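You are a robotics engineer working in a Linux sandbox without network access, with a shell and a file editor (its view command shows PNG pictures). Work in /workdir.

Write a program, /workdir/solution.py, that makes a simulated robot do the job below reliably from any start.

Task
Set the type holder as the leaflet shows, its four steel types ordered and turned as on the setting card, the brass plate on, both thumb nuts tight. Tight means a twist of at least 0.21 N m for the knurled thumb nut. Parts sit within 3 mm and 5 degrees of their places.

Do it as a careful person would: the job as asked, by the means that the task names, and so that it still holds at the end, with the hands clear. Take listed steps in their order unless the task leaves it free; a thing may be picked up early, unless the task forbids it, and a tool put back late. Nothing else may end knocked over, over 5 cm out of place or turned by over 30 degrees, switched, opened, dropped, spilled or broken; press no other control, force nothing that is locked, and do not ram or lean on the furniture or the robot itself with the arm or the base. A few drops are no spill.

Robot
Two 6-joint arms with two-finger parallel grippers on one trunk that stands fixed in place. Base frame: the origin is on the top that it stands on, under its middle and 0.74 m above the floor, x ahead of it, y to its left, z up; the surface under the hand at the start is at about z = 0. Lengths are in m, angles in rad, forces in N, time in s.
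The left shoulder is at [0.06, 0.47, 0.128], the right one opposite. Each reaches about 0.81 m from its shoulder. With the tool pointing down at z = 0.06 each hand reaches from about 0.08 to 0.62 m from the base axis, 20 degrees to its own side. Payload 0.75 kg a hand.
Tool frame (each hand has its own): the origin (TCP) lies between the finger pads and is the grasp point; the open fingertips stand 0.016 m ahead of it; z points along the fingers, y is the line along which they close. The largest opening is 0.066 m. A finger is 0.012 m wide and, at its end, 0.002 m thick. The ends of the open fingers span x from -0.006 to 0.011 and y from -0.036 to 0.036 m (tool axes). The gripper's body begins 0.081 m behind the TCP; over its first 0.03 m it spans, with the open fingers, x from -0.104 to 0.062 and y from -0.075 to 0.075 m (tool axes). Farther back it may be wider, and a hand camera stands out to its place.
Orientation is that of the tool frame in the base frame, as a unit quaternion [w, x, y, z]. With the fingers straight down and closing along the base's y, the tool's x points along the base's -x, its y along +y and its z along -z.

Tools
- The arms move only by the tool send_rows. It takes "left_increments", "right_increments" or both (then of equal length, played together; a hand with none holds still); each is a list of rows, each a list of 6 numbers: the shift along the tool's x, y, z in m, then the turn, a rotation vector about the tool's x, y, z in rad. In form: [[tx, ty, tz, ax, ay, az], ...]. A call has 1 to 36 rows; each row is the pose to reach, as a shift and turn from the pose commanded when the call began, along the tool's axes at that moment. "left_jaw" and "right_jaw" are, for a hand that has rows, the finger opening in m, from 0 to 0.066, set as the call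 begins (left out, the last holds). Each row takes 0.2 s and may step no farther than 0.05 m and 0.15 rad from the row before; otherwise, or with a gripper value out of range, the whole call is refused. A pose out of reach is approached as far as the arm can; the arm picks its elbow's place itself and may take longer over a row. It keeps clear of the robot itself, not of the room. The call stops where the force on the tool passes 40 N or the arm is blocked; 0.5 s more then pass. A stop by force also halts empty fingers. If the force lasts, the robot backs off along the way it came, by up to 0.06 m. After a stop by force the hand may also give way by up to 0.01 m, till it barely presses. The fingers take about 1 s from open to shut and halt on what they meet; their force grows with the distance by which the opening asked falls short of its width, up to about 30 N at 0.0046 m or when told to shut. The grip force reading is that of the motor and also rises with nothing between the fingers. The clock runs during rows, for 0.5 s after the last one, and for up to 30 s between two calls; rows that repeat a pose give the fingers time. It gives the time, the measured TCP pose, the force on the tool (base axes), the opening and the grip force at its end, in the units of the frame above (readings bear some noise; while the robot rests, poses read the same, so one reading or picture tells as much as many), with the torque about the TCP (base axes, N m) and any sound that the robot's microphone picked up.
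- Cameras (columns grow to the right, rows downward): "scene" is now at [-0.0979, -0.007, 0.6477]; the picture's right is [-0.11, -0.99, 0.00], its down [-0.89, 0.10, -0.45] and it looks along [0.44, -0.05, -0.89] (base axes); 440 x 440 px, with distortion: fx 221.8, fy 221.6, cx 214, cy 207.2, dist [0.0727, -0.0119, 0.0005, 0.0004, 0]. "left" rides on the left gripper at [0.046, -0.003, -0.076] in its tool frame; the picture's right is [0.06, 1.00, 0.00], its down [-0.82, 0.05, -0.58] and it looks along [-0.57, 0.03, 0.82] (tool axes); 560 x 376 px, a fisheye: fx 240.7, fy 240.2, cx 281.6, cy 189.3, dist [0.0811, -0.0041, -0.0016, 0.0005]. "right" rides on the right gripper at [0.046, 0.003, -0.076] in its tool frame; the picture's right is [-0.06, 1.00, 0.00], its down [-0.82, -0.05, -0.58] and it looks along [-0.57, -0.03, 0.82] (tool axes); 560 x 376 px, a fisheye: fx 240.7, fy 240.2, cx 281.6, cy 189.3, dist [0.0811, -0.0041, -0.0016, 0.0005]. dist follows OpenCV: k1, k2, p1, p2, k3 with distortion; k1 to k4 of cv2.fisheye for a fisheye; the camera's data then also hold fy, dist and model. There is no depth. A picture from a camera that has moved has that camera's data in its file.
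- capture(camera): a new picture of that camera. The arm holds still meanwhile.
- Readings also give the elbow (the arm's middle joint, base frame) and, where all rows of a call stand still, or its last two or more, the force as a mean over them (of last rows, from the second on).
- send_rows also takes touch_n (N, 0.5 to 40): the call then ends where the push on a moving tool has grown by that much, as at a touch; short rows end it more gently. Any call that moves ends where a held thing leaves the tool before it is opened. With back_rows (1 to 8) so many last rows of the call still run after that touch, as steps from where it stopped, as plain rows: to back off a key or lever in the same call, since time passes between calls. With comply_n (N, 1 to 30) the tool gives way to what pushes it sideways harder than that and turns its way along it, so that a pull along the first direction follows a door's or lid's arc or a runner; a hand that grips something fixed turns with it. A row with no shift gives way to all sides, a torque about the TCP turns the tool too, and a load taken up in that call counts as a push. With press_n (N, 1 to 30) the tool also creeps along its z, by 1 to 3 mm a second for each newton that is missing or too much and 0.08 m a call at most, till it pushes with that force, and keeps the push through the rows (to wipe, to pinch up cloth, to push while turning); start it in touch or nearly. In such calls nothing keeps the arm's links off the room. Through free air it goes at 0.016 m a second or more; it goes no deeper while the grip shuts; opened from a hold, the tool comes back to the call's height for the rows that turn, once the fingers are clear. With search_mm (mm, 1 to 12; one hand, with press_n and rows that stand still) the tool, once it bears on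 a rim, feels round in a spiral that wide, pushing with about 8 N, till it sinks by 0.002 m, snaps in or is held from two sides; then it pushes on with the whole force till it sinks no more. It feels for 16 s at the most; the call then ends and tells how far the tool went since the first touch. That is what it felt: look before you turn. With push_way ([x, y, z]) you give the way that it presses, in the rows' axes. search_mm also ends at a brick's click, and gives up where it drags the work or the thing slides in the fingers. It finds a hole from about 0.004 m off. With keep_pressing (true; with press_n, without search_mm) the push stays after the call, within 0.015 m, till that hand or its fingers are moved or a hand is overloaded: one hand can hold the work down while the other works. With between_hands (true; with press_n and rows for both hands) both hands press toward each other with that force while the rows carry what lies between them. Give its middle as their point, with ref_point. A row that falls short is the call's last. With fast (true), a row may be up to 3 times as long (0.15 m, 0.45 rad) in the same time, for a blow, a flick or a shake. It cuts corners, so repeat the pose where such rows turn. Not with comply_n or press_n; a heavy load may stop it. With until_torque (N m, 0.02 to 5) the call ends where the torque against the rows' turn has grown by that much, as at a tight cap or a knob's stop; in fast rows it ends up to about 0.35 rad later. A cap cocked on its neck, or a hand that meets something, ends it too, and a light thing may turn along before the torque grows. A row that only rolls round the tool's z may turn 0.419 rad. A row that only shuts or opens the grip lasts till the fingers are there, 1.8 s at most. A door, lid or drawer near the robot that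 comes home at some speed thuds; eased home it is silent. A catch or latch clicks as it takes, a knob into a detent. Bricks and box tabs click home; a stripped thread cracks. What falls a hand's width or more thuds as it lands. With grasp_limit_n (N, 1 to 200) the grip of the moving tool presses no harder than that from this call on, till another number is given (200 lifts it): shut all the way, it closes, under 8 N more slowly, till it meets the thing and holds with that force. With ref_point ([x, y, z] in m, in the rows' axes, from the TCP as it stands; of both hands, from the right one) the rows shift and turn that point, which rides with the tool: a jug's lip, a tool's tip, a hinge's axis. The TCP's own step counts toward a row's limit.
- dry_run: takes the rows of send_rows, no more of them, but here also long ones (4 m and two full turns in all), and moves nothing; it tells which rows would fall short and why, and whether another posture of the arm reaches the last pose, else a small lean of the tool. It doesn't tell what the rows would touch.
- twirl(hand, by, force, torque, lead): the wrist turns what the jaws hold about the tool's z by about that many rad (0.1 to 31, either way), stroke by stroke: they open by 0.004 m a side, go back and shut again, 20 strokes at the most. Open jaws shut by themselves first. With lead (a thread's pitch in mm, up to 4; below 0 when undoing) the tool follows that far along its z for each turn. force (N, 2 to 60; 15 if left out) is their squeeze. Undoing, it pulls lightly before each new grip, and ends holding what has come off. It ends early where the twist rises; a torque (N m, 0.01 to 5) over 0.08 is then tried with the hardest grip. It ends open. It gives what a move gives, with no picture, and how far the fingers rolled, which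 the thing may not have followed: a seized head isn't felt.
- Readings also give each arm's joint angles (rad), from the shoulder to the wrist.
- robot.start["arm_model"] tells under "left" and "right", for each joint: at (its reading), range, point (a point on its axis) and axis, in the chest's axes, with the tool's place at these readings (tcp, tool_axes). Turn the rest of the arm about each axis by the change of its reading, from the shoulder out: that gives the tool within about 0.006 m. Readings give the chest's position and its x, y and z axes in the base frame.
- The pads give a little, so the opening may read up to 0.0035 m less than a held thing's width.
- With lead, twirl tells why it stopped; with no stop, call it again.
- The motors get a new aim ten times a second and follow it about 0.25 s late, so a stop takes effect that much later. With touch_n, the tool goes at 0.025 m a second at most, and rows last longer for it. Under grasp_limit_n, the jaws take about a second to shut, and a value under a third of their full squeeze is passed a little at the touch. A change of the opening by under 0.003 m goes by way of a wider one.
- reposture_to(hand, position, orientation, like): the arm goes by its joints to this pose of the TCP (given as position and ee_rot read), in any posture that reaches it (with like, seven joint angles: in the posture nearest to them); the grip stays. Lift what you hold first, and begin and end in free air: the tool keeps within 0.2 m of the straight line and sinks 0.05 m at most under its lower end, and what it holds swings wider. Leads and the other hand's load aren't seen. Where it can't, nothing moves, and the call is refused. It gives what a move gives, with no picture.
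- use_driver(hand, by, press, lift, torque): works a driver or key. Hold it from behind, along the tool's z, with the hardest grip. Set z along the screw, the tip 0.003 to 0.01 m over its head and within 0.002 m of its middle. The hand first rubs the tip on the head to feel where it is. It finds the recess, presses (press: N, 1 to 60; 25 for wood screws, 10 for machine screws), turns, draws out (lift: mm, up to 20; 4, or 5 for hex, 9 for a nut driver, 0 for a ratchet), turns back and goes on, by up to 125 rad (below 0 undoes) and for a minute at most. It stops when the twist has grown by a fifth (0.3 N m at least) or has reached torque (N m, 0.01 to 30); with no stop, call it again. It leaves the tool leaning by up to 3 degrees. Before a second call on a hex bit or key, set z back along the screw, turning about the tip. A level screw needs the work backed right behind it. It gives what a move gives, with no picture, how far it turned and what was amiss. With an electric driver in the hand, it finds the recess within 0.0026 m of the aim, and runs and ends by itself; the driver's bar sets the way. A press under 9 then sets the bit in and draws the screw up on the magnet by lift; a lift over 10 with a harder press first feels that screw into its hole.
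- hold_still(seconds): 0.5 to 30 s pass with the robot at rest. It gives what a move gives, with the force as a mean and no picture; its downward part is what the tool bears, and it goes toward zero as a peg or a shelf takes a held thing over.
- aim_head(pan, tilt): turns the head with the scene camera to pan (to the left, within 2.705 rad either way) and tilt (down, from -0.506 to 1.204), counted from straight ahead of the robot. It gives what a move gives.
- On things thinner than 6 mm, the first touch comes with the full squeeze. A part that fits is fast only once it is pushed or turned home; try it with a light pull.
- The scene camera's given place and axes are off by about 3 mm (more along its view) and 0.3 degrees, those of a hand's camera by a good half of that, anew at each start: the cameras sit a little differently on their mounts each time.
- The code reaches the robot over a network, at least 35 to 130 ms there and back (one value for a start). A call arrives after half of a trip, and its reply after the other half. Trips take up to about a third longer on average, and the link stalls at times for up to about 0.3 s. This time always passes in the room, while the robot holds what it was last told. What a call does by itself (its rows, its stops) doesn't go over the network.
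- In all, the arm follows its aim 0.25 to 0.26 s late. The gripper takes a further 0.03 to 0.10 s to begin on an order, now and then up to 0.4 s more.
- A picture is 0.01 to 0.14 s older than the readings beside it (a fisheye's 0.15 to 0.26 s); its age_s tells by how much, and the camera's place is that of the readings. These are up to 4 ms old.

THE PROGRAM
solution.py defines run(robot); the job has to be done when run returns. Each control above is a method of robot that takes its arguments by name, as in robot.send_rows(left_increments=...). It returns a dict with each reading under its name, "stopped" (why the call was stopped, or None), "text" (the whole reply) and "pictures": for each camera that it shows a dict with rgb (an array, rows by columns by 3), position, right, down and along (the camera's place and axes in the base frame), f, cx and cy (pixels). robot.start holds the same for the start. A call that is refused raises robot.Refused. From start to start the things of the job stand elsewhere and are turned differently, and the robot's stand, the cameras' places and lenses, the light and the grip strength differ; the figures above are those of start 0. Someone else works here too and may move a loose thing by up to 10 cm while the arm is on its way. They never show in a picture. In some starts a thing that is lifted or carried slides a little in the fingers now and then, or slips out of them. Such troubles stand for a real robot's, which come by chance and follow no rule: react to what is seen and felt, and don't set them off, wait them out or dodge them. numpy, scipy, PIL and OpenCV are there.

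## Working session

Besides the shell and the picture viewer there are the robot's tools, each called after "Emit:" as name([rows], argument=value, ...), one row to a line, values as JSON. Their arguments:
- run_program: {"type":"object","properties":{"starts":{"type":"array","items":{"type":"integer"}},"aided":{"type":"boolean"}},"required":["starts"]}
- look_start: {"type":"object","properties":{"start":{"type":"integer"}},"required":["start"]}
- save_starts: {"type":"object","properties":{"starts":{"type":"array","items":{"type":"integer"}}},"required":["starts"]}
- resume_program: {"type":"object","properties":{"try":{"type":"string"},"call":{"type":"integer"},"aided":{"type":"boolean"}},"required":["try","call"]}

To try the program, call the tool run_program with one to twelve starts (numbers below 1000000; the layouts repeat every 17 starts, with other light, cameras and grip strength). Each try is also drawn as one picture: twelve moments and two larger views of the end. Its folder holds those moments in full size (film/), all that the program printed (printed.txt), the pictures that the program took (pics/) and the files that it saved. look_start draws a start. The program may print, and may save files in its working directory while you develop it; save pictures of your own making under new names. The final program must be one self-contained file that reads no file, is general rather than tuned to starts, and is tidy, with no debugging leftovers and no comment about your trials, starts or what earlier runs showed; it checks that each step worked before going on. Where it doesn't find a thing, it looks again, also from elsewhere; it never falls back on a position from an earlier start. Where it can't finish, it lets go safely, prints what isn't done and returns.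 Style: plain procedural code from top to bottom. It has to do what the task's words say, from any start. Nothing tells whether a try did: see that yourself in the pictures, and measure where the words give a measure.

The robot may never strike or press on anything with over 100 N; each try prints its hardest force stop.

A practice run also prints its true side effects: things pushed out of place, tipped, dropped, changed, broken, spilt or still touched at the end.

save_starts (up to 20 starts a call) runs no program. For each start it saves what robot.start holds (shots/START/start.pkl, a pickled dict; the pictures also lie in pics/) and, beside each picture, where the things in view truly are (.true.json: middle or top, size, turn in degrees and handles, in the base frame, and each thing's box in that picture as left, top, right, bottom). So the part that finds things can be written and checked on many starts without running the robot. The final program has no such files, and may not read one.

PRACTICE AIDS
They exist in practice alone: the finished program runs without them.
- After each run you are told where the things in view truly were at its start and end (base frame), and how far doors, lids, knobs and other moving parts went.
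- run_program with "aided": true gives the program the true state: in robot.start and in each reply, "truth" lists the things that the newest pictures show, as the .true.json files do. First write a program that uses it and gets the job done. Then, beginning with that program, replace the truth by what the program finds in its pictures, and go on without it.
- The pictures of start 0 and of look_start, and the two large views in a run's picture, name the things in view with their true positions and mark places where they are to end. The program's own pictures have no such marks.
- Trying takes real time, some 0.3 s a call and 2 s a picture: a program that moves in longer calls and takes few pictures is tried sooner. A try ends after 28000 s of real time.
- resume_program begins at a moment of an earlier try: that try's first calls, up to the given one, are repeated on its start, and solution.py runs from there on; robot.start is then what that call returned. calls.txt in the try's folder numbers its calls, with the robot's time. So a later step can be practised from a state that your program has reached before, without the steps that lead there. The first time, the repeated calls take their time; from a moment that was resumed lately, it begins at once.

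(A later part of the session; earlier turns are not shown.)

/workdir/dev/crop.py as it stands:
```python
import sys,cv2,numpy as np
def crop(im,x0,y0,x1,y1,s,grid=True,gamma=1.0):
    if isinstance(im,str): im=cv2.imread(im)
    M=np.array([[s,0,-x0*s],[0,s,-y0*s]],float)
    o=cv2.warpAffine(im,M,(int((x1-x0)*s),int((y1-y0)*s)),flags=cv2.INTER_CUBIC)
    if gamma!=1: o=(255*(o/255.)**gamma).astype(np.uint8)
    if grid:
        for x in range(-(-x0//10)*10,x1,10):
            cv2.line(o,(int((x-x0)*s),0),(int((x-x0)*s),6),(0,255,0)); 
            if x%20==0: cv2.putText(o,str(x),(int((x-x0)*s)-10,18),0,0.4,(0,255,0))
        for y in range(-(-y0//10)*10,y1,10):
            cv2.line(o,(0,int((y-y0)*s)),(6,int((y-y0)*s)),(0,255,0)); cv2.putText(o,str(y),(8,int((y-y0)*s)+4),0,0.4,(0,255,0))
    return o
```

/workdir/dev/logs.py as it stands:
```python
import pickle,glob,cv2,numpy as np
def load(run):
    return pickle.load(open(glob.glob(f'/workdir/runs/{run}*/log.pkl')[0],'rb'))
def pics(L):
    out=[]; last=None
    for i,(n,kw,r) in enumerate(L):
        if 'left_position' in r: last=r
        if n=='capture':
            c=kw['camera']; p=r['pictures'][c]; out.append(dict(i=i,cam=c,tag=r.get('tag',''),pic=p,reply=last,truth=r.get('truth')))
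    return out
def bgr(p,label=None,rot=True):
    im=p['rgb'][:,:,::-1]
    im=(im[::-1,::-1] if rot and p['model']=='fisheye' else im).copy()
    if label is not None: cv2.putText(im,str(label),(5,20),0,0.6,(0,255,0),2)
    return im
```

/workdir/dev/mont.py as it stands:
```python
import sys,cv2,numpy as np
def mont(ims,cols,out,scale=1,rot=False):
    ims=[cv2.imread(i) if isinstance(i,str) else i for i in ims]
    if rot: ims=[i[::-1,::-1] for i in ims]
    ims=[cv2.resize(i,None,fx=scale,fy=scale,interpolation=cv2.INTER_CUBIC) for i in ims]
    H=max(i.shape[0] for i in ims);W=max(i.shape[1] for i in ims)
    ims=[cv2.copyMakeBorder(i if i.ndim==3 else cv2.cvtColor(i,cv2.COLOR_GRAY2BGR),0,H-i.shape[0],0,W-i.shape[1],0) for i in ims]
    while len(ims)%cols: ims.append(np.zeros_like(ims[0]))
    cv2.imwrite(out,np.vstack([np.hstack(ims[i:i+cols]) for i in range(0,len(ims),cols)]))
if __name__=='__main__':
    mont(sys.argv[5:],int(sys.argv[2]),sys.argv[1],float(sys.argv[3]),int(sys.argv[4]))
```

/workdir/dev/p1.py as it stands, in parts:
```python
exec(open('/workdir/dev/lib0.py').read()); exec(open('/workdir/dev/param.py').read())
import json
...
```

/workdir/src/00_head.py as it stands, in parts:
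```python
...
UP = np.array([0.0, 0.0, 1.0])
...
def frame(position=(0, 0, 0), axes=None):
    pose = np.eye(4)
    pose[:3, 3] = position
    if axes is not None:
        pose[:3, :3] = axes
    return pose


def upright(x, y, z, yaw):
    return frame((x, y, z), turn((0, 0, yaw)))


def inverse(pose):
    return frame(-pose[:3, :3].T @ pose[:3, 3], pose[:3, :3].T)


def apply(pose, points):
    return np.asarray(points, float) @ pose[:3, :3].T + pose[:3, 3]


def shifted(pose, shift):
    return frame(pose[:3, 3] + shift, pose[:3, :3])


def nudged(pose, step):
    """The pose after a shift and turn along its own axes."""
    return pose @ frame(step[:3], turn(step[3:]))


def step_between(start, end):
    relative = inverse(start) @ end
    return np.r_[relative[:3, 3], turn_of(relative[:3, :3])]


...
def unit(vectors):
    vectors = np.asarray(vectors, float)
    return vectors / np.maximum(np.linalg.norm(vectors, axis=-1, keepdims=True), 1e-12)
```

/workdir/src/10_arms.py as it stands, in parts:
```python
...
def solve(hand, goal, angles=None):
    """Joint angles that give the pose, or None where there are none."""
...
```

View /workdir/v/a.png

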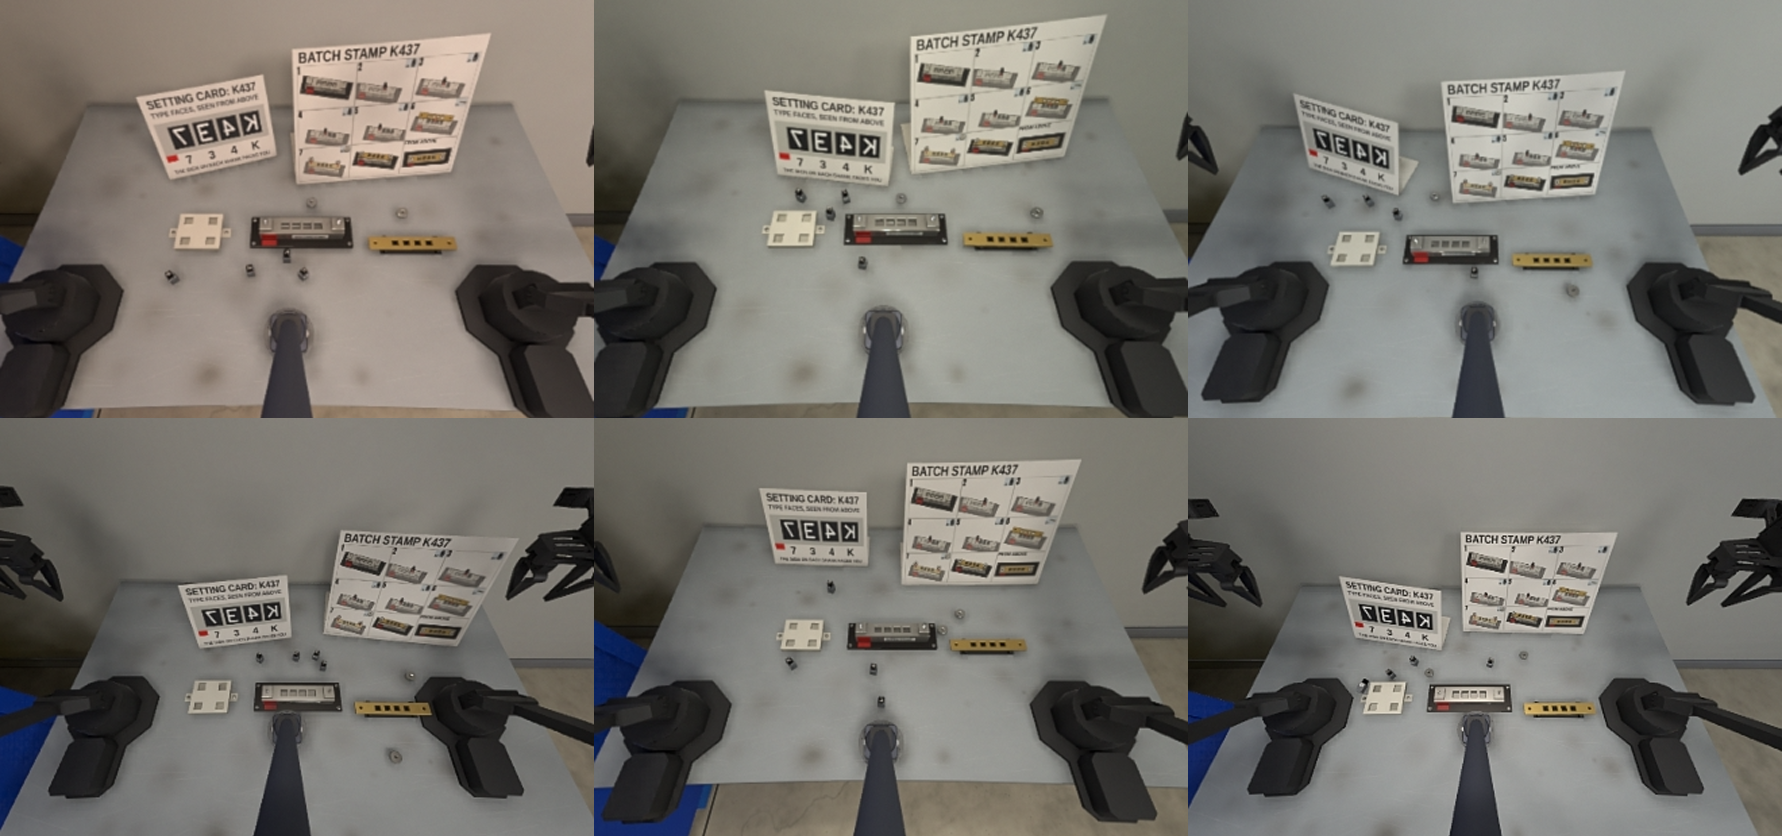

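View /workdir/v/b.png

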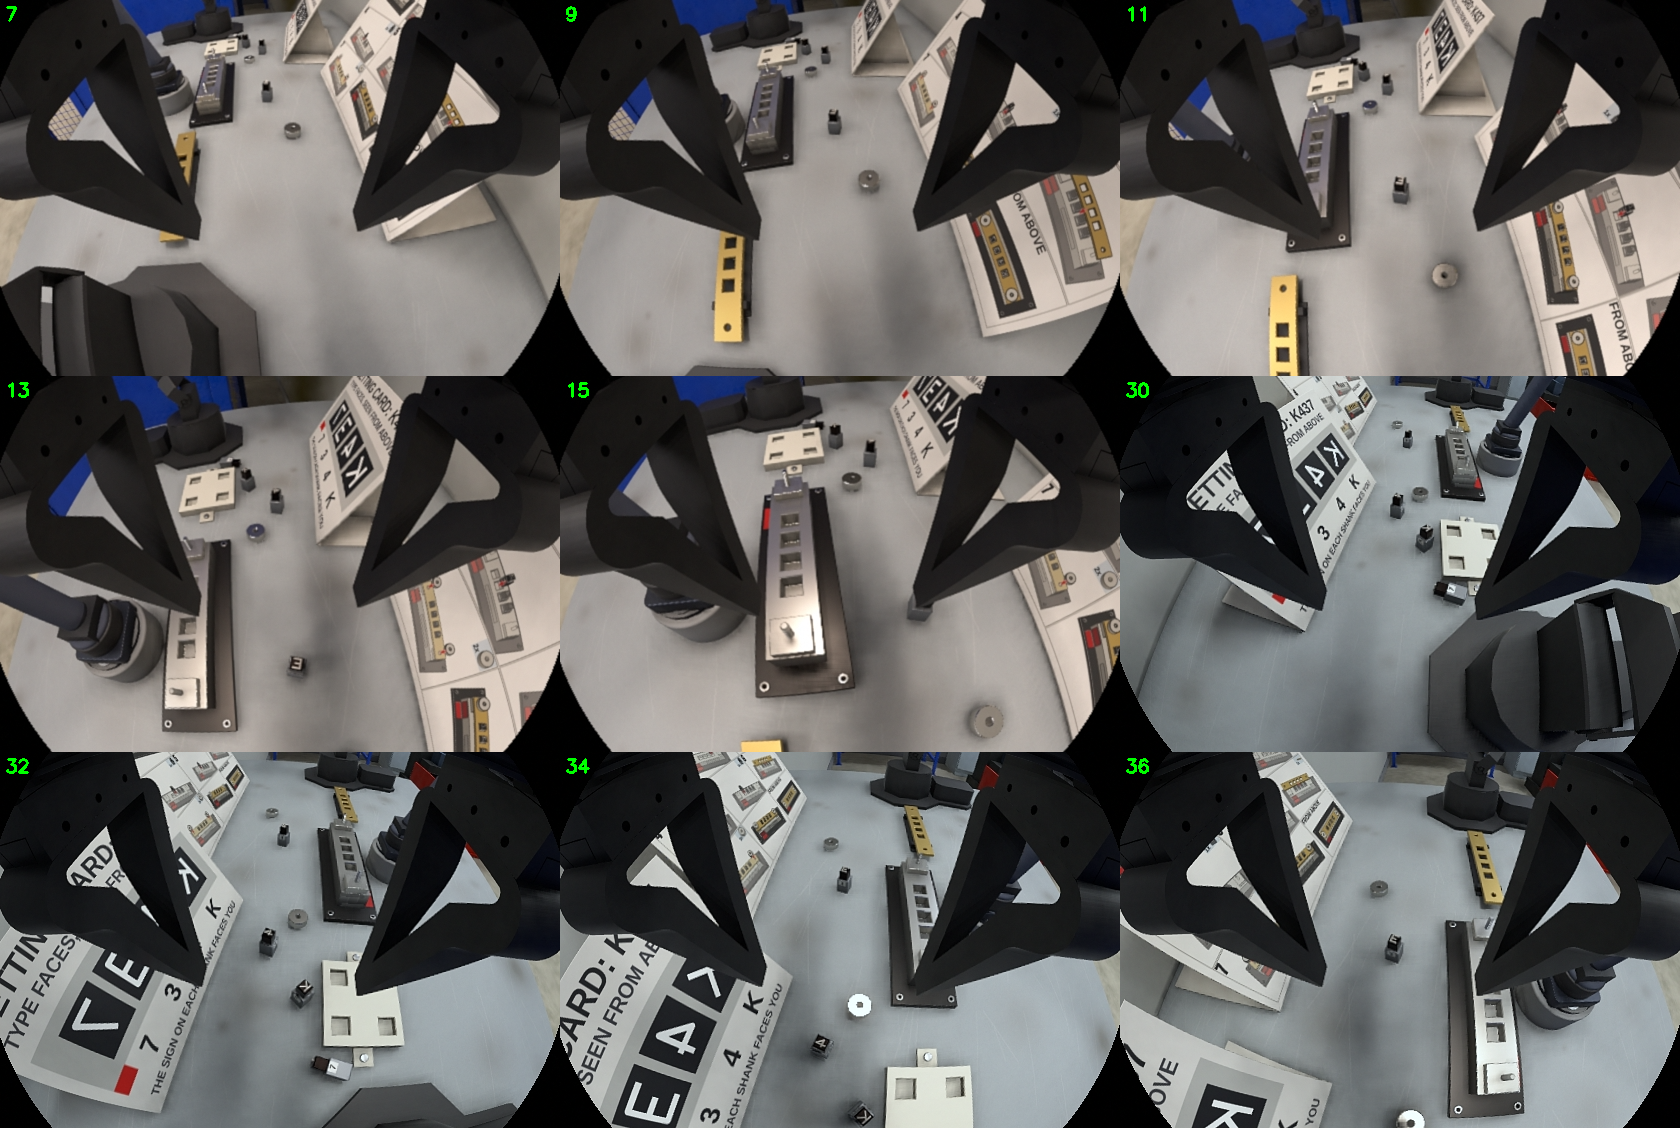

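```bash
cd /workdir && cat > src/20_shapes.py <<'E'
# ---------------------------------------------------------------- shapes
# A shape is a table of edge points and a list of solid boxes (x0, x1, y0, y1, z0, z1). A row of the table holds
# the place, the edge's direction, two normals that must both face the eye, whether the edge's left side is the
# brighter (1), the darker (-1) or either (0), the colour channel and a weight.

GREY, BRASS, RED = 0, 1, 2


def edge(start, end, faces, side=0, channel=GREY, weight=1.0, spacing=0.003):
    start, way = np.array(start, float), np.subtract(end, start)
    count = max(1, int(round(np.linalg.norm(way) / spacing))) * (weight > 0)
    places = start + ((np.arange(count) + 0.5) / max(count, 1))[:, None] * way
    return np.c_[places, np.tile(np.r_[unit(way), faces[0], faces[1], side, channel, weight], (count, 1))]


def mark(corners, **options):
    """The rim of a flat patch, its corners given anticlockwise as seen from its front."""
    corners = np.array(corners, float)
    normal = unit(np.cross(corners[1] - corners[0], corners[2] - corners[1]))
    return np.vstack([edge(a, b, (normal, normal), **options) for a, b in zip(corners, np.roll(corners, -1, 0))])


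def oblong(x0, x1, y0, y1, z):
    return np.array([(x0, y0, z), (x1, y0, z), (x1, y1, z), (x0, y1, z)], float)


def square(x, y, z, half):
    return oblong(x - half, x + half, y - half, y + half, z)


def circle(x, y, z, radius, count):
    angles = 2 * np.pi * np.arange(count) / count
    radius = radius / np.cos(np.pi / count)
    return np.c_[x + radius * np.cos(angles), y + radius * np.sin(angles), np.full(count, z)]


def prism(foot, top, inner=0.5, **options):
    """The edges of an upright prism: as its outline, and where two of its faces are seen to meet."""
    head = np.c_[foot[:, :2], np.full(len(foot), top)]
    normals = unit(np.cross(np.roll(foot, -1, 0) - foot, UP))
    rows = []
    for i in range(len(foot)):
        j = (i + 1) % len(foot)
        for a, b, left, right, weight in ((head[i], head[j], UP, normals[i], inner), (foot[j], foot[i], -UP, normals[i], inner),
                                          (foot[j], head[j], normals[i], normals[j], inner * (len(foot) == 4))):
            rows += [edge(a, b, (left, -right), **options), edge(b, a, (right, -left), **options),
                     edge(a, b, (left, right), **dict(options, side=0, channel=GREY, weight=weight))]
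    return np.vstack(rows)


def block(box, **options):
    return prism(oblong(*box[:5]), box[5], **options)


def corners_of(boxes):
    return np.array([(x, y, z) for box in boxes for x in box[0:2] for y in box[2:4] for z in box[4:6]])


def shape(edges, boxes):
    return dict(edges=np.vstack(edges), boxes=np.array(boxes, float).reshape(-1, 6))


def moved(form, pose):
    """The same shape, given in other axes."""
    edges = form["edges"].copy()
    edges[:, :12] = (edges[:, :12].reshape(-1, 3) @ pose[:3, :3].T).reshape(-1, 12)
    edges[:, :3] += pose[:3, 3]
    corners = apply(pose, corners_of(form["boxes"])).reshape(-1, 8, 3)
    return shape([edges], np.stack([corners.min(1), corners.max(1)], 2))


def joined(*forms):
    return shape([form["edges"] for form in forms], np.vstack([form["boxes"] for form in forms]))


E
cat > src/30_vision.py <<'E'
# ---------------------------------------------------------------- pictures

def camera_of(picture):
    axes = np.c_[picture["right"], picture["down"], picture["along"]]
    return frame(picture["position"], Rotation.from_matrix(axes).as_matrix())


def project(view, points, pose=np.eye(4)):
    """The pixels at which points are seen; they are given in the axes of the pose."""
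    x, y, z = np.moveaxis(apply(inverse(view["camera"]) @ pose, points), -1, 0)
    k = view["dist"]
    if view["model"] == "fisheye":
        radius = np.hypot(x, y) + 1e-12
        angle = np.minimum(np.arctan2(radius, z), 1.6)
        a = angle * angle
        scale = angle * (1 + a * (k[0] + a * (k[1] + a * (k[2] + a * k[3])))) / radius
        u, v = x * scale, y * scale
    else:
        x, y = x / np.maximum(z, 0.01), y / np.maximum(z, 0.01)
        a = np.minimum(x * x + y * y, 2.5)
        scale = 1 + a * (k[0] + a * (k[1] + a * k[4]))
        u = x * scale + 2 * k[2] * x * y + k[3] * (a + 2 * x * x)
        v = y * scale + k[2] * (a + 2 * y * y) + 2 * k[3] * x * y
    return np.stack([view["f"] * u + view["cx"], view["fy"] * v + view["cy"]], -1)


def view_of(picture, camera):
    """A picture made ready for edge work: the slopes of its brightness, yellowness and redness."""
    rgb = picture["rgb"].astype(np.float32)
    grey = rgb.mean(2)
    mask = np.zeros(grey.shape, np.uint8)
    cv2.circle(mask, (int(picture["cx"]), int(picture["cy"])), int(picture["f"] * (1.13 if picture["model"] == "fisheye" else 2)), 1, -1)
    mask[:2] = mask[-2:] = mask[:, :2] = mask[:, -2:] = 0
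    lit = rgb[::4, ::4][grey[::4, ::4] > 0.7 * grey.mean()]
    red, green, blue = cv2.split(rgb * (np.median(lit) / np.median(lit, axis=0)).astype(np.float32))
    layers = cv2.GaussianBlur(np.dstack([grey, (red + 2 * green) / 3 - blue, red - (green + blue) / 2]), (0, 0), 0.6)
    level = cv2.GaussianBlur(grey, (0, 0), 2.5) + 0.25 * float(np.median(lit))
    slope = [cv2.Scharr(layers, cv2.CV_32F, 1 - k, k) / 32 for k in (0, 1)]
    return dict(picture, camera=camera, mask=mask, grey=grey, slope=slope, level=level, maps={})


def blanked(view, solids, margin=2):
    """The view without what lies in or behind these solids, each given by its corners."""
    mask = view["mask"].copy()
    for corners in solids:
        between = corners[:, None, None] + np.linspace(0, 1, 5)[:, None] * (corners[None, :, None] - corners[:, None, None])
        hull = cv2.convexHull(np.round(project(view, between.reshape(-1, 3))).astype(np.int32))
        cv2.fillPoly(mask, [hull], 0)
        cv2.polylines(mask, [hull], True, 0, 2 * margin)
    return dict(view, mask=mask)


def sample(image, pixels):
    flat = np.asarray(pixels, np.float32).reshape(len(pixels), -1, 2)
    values = cv2.remap(image, flat, None, cv2.INTER_LINEAR, borderMode=cv2.BORDER_REPLICATE)
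    return values.reshape(pixels.shape[:-1] + image.shape[2:])


def nearest(view, pixels):
    height, width = view["mask"].shape
    return np.clip(pixels[..., 1] + 0.5, 0, height - 1).astype(int), np.clip(pixels[..., 0] + 0.5, 0, width - 1).astype(int)


def outline(view, form, pose):
    """The shape's edge points that face the camera and that it doesn't hide itself, with their pixels and normals."""
    eye = apply(inverse(pose), view["camera"][:3, 3])
    edges = form["edges"]
    sight = eye - edges[:, :3]
    facing = ((sight * edges[:, 6:9]).sum(1) > 0) & ((sight * edges[:, 9:12]).sum(1) > 0)
    edges, sight = edges[facing], sight[facing, None] + 1e-9
    a = (form["boxes"][:, 0::2] + 2e-4 - edges[:, None, :3]) / sight
    b = (form["boxes"][:, 1::2] - 2e-4 - edges[:, None, :3]) / sight
    enter, leave = np.minimum(a, b).max(2), np.maximum(a, b).min(2)
    edges = edges[~((leave > np.maximum(enter, 0.002)) & (enter < 1)).any(1)]
    pixels = project(view, edges[:, :3], pose)
    along = unit(project(view, edges[:, :3] + 1e-4 * edges[:, 3:6], pose) - pixels)
    return edges, pixels, along[:, ::-1] * (1, -1)


def strength(contrast):
    contrast = np.maximum(contrast, 0)
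    return contrast ** 2 / (contrast ** 2 + 0.025 ** 2)


def match(view, edges, pixels, normals, reach):
    """For each edge point the offset along its normal to the likeliest edge in the picture, and that edge's strength."""
    offsets = np.arange(-reach - 0.5, reach + 0.51, 0.5)
    spots = pixels[:, None] + offsets[:, None] * normals[:, None]
    tangents = normals[:, None, ::-1] * (1, -1)
    rows, channel = np.arange(len(edges)), edges[:, 13].astype(int)
    slope = sum(sample(view["slope"][k], spots + t * tangents)[rows, :, channel] * normals[:, k:k + 1]
                for k in (0, 1) for t in (-1, 0, 1)) / 3
    slope = np.where(edges[:, 12:13] == 0, np.abs(slope), slope * edges[:, 12:13])
    power = strength(slope / sample(view["level"], spots)) * view["mask"][nearest(view, spots)]
    peak = (slope[:, 1:-1] >= slope[:, :-2]) & (slope[:, 1:-1] > slope[:, 2:])
    merit = peak * power[:, 1:-1] * np.maximum(slope[:, 1:-1], 0) ** 0.3 * np.exp(-(offsets[1:-1] / (0.7 * reach)) ** 2)
    best = merit.argmax(1) + 1
    a, b, c = slope[rows, best - 1], slope[rows, best], slope[rows, best + 1]
    fine = np.clip(0.25 * (a - c) / np.minimum(a - 2 * b + c, -1e-6), -0.25, 0.25)
    return offsets[best] + fine, power[rows, best] * (merit.max(1) > 0)


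def fit(view, form, pose, expected, doubt, reaches=(4, 3, 2, 2)):
    """Moves the shape until its edges lie on the picture's, held to the expected pose by the covariance `doubt`.
    Gives the pose, the share of its edges that was found, and how firmly they fix the pose."""
    prior = np.linalg.inv(doubt)
    score, firmness = 0.0, np.zeros((6, 6))
    for reach in reaches:
        edges, pixels, normals = outline(view, form, pose)
        seen = view["mask"][nearest(view, pixels)] > 0
        if seen.sum() < 10:
            return pose, 0.0, np.zeros((6, 6))
        unseen = edges[~seen, 14].sum()
        edges, pixels, normals = edges[seen], pixels[seen], normals[seen]
        offsets, power = match(view, edges, pixels, normals, reach)
        places = edges[:, :3]
        push = np.array([((project(view, places + 1e-5 * axis, pose) - pixels) * normals).sum(1) for axis in np.eye(3)]).T / 1e-5
        slope = np.c_[push, np.cross(places, push)]
        pull, step = prior @ step_between(expected, pose), np.zeros(6)
        for scale in (0.6, 0.4, 0.3, 0.25):
            weight = edges[:, 14] * power / (1 + ((slope @ step - offsets) / (scale * reach)) ** 2) ** 2
            firmness = (slope.T * weight) @ slope
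            step = np.linalg.solve(firmness + prior, (slope.T * weight) @ offsets - pull)
        pose = nudged(pose, step)
        score = (edges[:, 14] * power * np.exp(-(slope @ step - offsets) ** 2)).sum() / (edges[:, 14].sum() + 0.1 * unseen)
    return pose, score, firmness


def edge_maps(view, blur):
    """Blurred edge directions as complex numbers: signed for each channel, and last of all unsigned."""
    if blur not in view["maps"]:
        slope = np.moveaxis(view["slope"][0] + 1j * view["slope"][1], 2, 0) / view["level"]
        size = np.abs(slope) + 1e-6
        signed = slope / size * strength(size / 1.5)
        maps = np.concatenate([signed, signed[:1] * slope[:1] / size[:1]]).astype(np.complex64)
        view["maps"][blur] = np.array([cv2.GaussianBlur(m.real, (0, 0), blur) + 1j * cv2.GaussianBlur(m.imag, (0, 0), blur) for m in maps])
    return view["maps"][blur]


def sweep(view, form, poses, reach, spacing, count=1):
    """Slides the shape over a level grid around each pose. Gives the poses at which its edges agree best with the picture."""
    line = np.arange(-reach, reach + 1e-9, spacing)
    shifts = np.array([(x, y, 0.0) for x in line for y in line])
    distance = np.linalg.norm(poses[len(poses) // 2][:3, 3] - view["camera"][:3, 3])
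    maps = edge_maps(view, 0.8 if spacing * view["f"] / distance < 3 else 1.8)
    results = []
    for pose in poses:
        edges, _, normals = outline(view, form, pose)
        thin = 1 + len(edges) // 130
        edges, normals = edges[::thin], normals[::thin, 0] - 1j * normals[::thin, 1]
        v, u = nearest(view, project(view, apply(pose, edges[:, :3]) + shifts[:, None]))
        layer = np.where(edges[:, 12] == 0, 3, edges[:, 13]).astype(int)
        seen = view["mask"][v, u] * edges[:, 14]
        agreement = (maps[layer, v, u] * np.where(edges[:, 12] == 0, normals, edges[:, 12]) * normals).real
        scores = (agreement * seen).sum(1) / (seen.sum(1) + 0.2 * edges[:, 14].sum() + 1e-9)
        results.append((scores.max(), shifted(pose, shifts[scores.argmax()])))
    results.sort(key=lambda result: -result[0])
    return [pose for _, pose in results[:count]]


E
cat > dev/lib.py <<'E'
import sys,os,json,time; sys.path.insert(0,'/workdir/dev')
for f in sorted(os.listdir('/workdir/src')):
    if f<os.environ.get('UPTO','9'): exec(compile(open('/workdir/src/'+f).read(),f,'exec'))
from logs import *
from mont import mont
from crop import crop
cv2.setNumThreads(1)
np.set_printoptions(precision=4,suppress=True,linewidth=180)
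def overlay(view,items,scale=3,box=None,label=None,pad=15,gamma=0.8,showmask=False,dot=16):
    im=view['rgb'][:,:,::-1].copy()
    if showmask: im[view['mask']==0]=im[view['mask']==0]//2+np.array([60,0,0],np.uint8)
    outs=[outline(view,m,p) for m,p in items]
    outs=[[a[view['mask'][nearest(view,o[1])]>0] for a in o] for o in outs]
    if box is None:
        allp=np.vstack([o[1] for o in outs]+[np.zeros((0,2))])
        if not len(allp): allp=np.array([[280,188.]])
        box=(int(allp[:,0].min()-pad),int(allp[:,1].min()-pad),int(allp[:,0].max()+pad),int(allp[:,1].max()+pad))
    elif isinstance(box,str): box=(0,0,im.shape[1],im.shape[0])
    elif np.isscalar(box):
        c=outs[0][1].mean(0) if len(outs[0][1]) else np.array([280,188]); c=c.astype(int); box=(c[0]-box,c[1]-box,c[0]+box,c[1]+box)
    o=crop(im,*box,scale,grid=False,gamma=gamma)
    for e,px,n in outs:
        for ee,q in zip(e,px):
            c={0:(0,255,255),1:(0,255,0),-1:(255,120,0)}[int(ee[12])]
            if dot: cv2.circle(o,(int((q[0]-box[0])*scale*16),int((q[1]-box[1])*scale*16)),dot,c,-1,cv2.LINE_AA,4)
    if view['model']=='fisheye': o=o[::-1,::-1].copy()
    if label is not None: cv2.putText(o,str(label),(3,14),0,0.5,(0,0,255),2)
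    return o
def truth_of(s):
    T={}
    for c in ('scene','left','right'):
        for t in json.load(open(f'/workdir/shots/{s%17}/pics/000_{c}.true.json'))['things']: T.setdefault((t['name'],tuple(t['centre'])),t)
    T=list(T.values()); g=lambda n:[t for t in T if n in t['name']]
    P=lambda t,z=0:upright(*t['centre'][:2],z,np.radians(t['yaw']+90))
    p=g('plate')[0]['centre']
    return dict(types=[P(t) for t in g('steel')],lying=[t['centre'][2]<.015 for t in g('steel')],nuts=[P(t) for t in g('nut')],plate=P(g('plate')[0],.014),card=P(g('card')[0]),leaflet=P(g('leaflet')[0]),
                holder=upright(round((p[0]+.037)*20)/20,round((p[1]+.26+.03)*20)/20-.03,0,0))
def param_fit(make,d,items,free,reaches,sig=0.003):
    # items: [view, pose, expected, doubt]
    d=dict(d); d0=dict(d)
    for reach in reaches:
        m=make(d); E=m['edges']; m2=dict(m,edges=np.c_[E,np.arange(len(E))])
        ms=[make(dict(d,**{k:d[k]+1e-7}))['edges'] for k in free]; D=np.array([(e[:,:3]-E[:,:3])/1e-7 if len(e)==len(E) else 0*E[:,:3] for e in ms]); n=len(free); blocks=[]
        for v,pose,exp,doubt in items:
            e,px,nr=outline(v,m2,pose); k=v['mask'][nearest(v,px)]>0; e,px,nr=e[k],px[k],nr[k]
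            o,pw=match(v,e,px,nr,reach)
            push=np.array([((project(v,e[:,:3]+1e-5*a,pose)-px)*nr).sum(1) for a in np.eye(3)]).T/1e-5
            Pi=np.linalg.inv(doubt)
            blocks.append((-o,np.c_[push,np.cross(e[:,:3],push)],(D[:,e[:,15].astype(int)]*push).sum(2).T,pw*e[:,14],Pi@step_between(exp,pose),Pi,e[:,14].sum()))
        sd=np.zeros(n); sp=np.zeros((len(items),6))
        for sc in (.6,.4,.3,.3):
            A=np.eye(n)/sig**2; bb=np.array([d[k]-d0[k] for k in free])/sig**2; st=[]
            for i,(r,jp,jd,w,pull,Pi,_) in enumerate(blocks):
                w=w/(1+((r+jp@sp[i]+jd@sd)/(sc*reach))**2)**2
                Hp=(jp.T*w)@jp+Pi; Hx=(jp.T*w)@jd; gp=(jp.T*w)@r+pull; Hi=np.linalg.inv(Hp)
                A+=(jd.T*w)@jd-Hx.T@Hi@Hx; bb+=(jd.T*w)@r-Hx.T@Hi@gp; st.append((Hi,Hx,gp))
            sd=-np.linalg.solve(A,bb); sp=np.array([-Hi@(gp+Hx@sd) for Hi,Hx,gp in st])
        for k,s in zip(free,sd): d[k]+=s
        for it,s in zip(items,sp): it[1]=nudged(it[1],s)
    print('score',round(np.mean([(w*np.exp(-(r+jp@s+jd@sd)**2)).sum()/t for (r,jp,jd,w,_,_,t),s in zip(blocks,sp)]),3),{k:round(float(v)*1000,2) for k,v in d.items() if k in free})
    return d
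def spread(*s): return np.diag(np.array(s,float)**2)
E
cat > /tmp/b.py <<'E'
exec(open('/workdir/dev/lib.py').read())
def board(d):
    g=type('o',(),d)
    return shape([mark([(g.x0,g.w,g.z0),(g.x0,-g.w,g.z0),(g.x1,-g.w,g.z1),(g.x1,g.w,g.z1)],side=1,spacing=.0213)],[])
def tray(d):
    g=type('o',(),d); b=(-g.x,g.x,-g.y,g.y,0,g.z)
    return shape([block(b,side=1,spacing=.00613)]+[mark(square(s*g.px,t*g.py,g.z,g.pw),side=-1,spacing=.00613) for s in(-1,1) for t in (-1,1)],[b])
V=[]
for s in range(17,26):
    P=pics(load('007_start%d'%s)); V.append((s,view_of(P[0]['pic'],camera_of(P[0]['pic'])),truth_of(s)))
out=[]
for name,d in (('card',dict(x0=-.07,x1=.05,w=.15,z0=.002,z1=.179)),('leaflet',dict(x0=-.096,x1=.08,w=.21,z0=.002,z1=.265))):
    items=[[v,t[name],t[name],spread(.003,.003,.003,.005,.005,.008)] for s,v,t in V]
    d=param_fit(board,d,items,['x0','x1','w'],(10,8,6,4,3,2,2),sig=.03); out.append((board(d),items))
d=dict(x=.046,y=.055,z=.015,px=.025,py=.03,pw=.01); items=[]
for s,v,t in V:
    e=shifted(t['holder'],(.005,.25,0)); p=sweep(v,tray(d),[e],.03,.003)[0]; items.append([v,p,p,spread(.01,.01,.002,.005,.005,.01)]); print((p-e)[:2,3],end=' ')
d=param_fit(tray,d,items,['x','y','z','px','py','pw'],(3,3,2,2,2),sig=.01); out.append((tray(d),items))
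mont([overlay(V[k][1],[(m,it[k][1]) for m,it in out],2,(20,30,420,290)) for k in (0,3,5,8)],2,'v/a.png')
E
python3 /tmp/b.py
```

```text
score 0.889 {'x0': -63.68, 'x1': 33.8, 'w': 150.74}
score 0.919 {'x0': -87.26, 'x1': 62.39, 'w': 212.16}
[-0.003  0.003] [0.006 0.006] [0.    0.012] [0. 0.] [0.003 0.006] [-0.003  0.009] [-0.003  0.009] [0.    0.003] [-0.009  0.003] score 0.912 {'x': 49.45, 'y': 54.0, 'z': 0.55, 'px': 28.17, 'py': 30.67, 'pw': 11.46}
```

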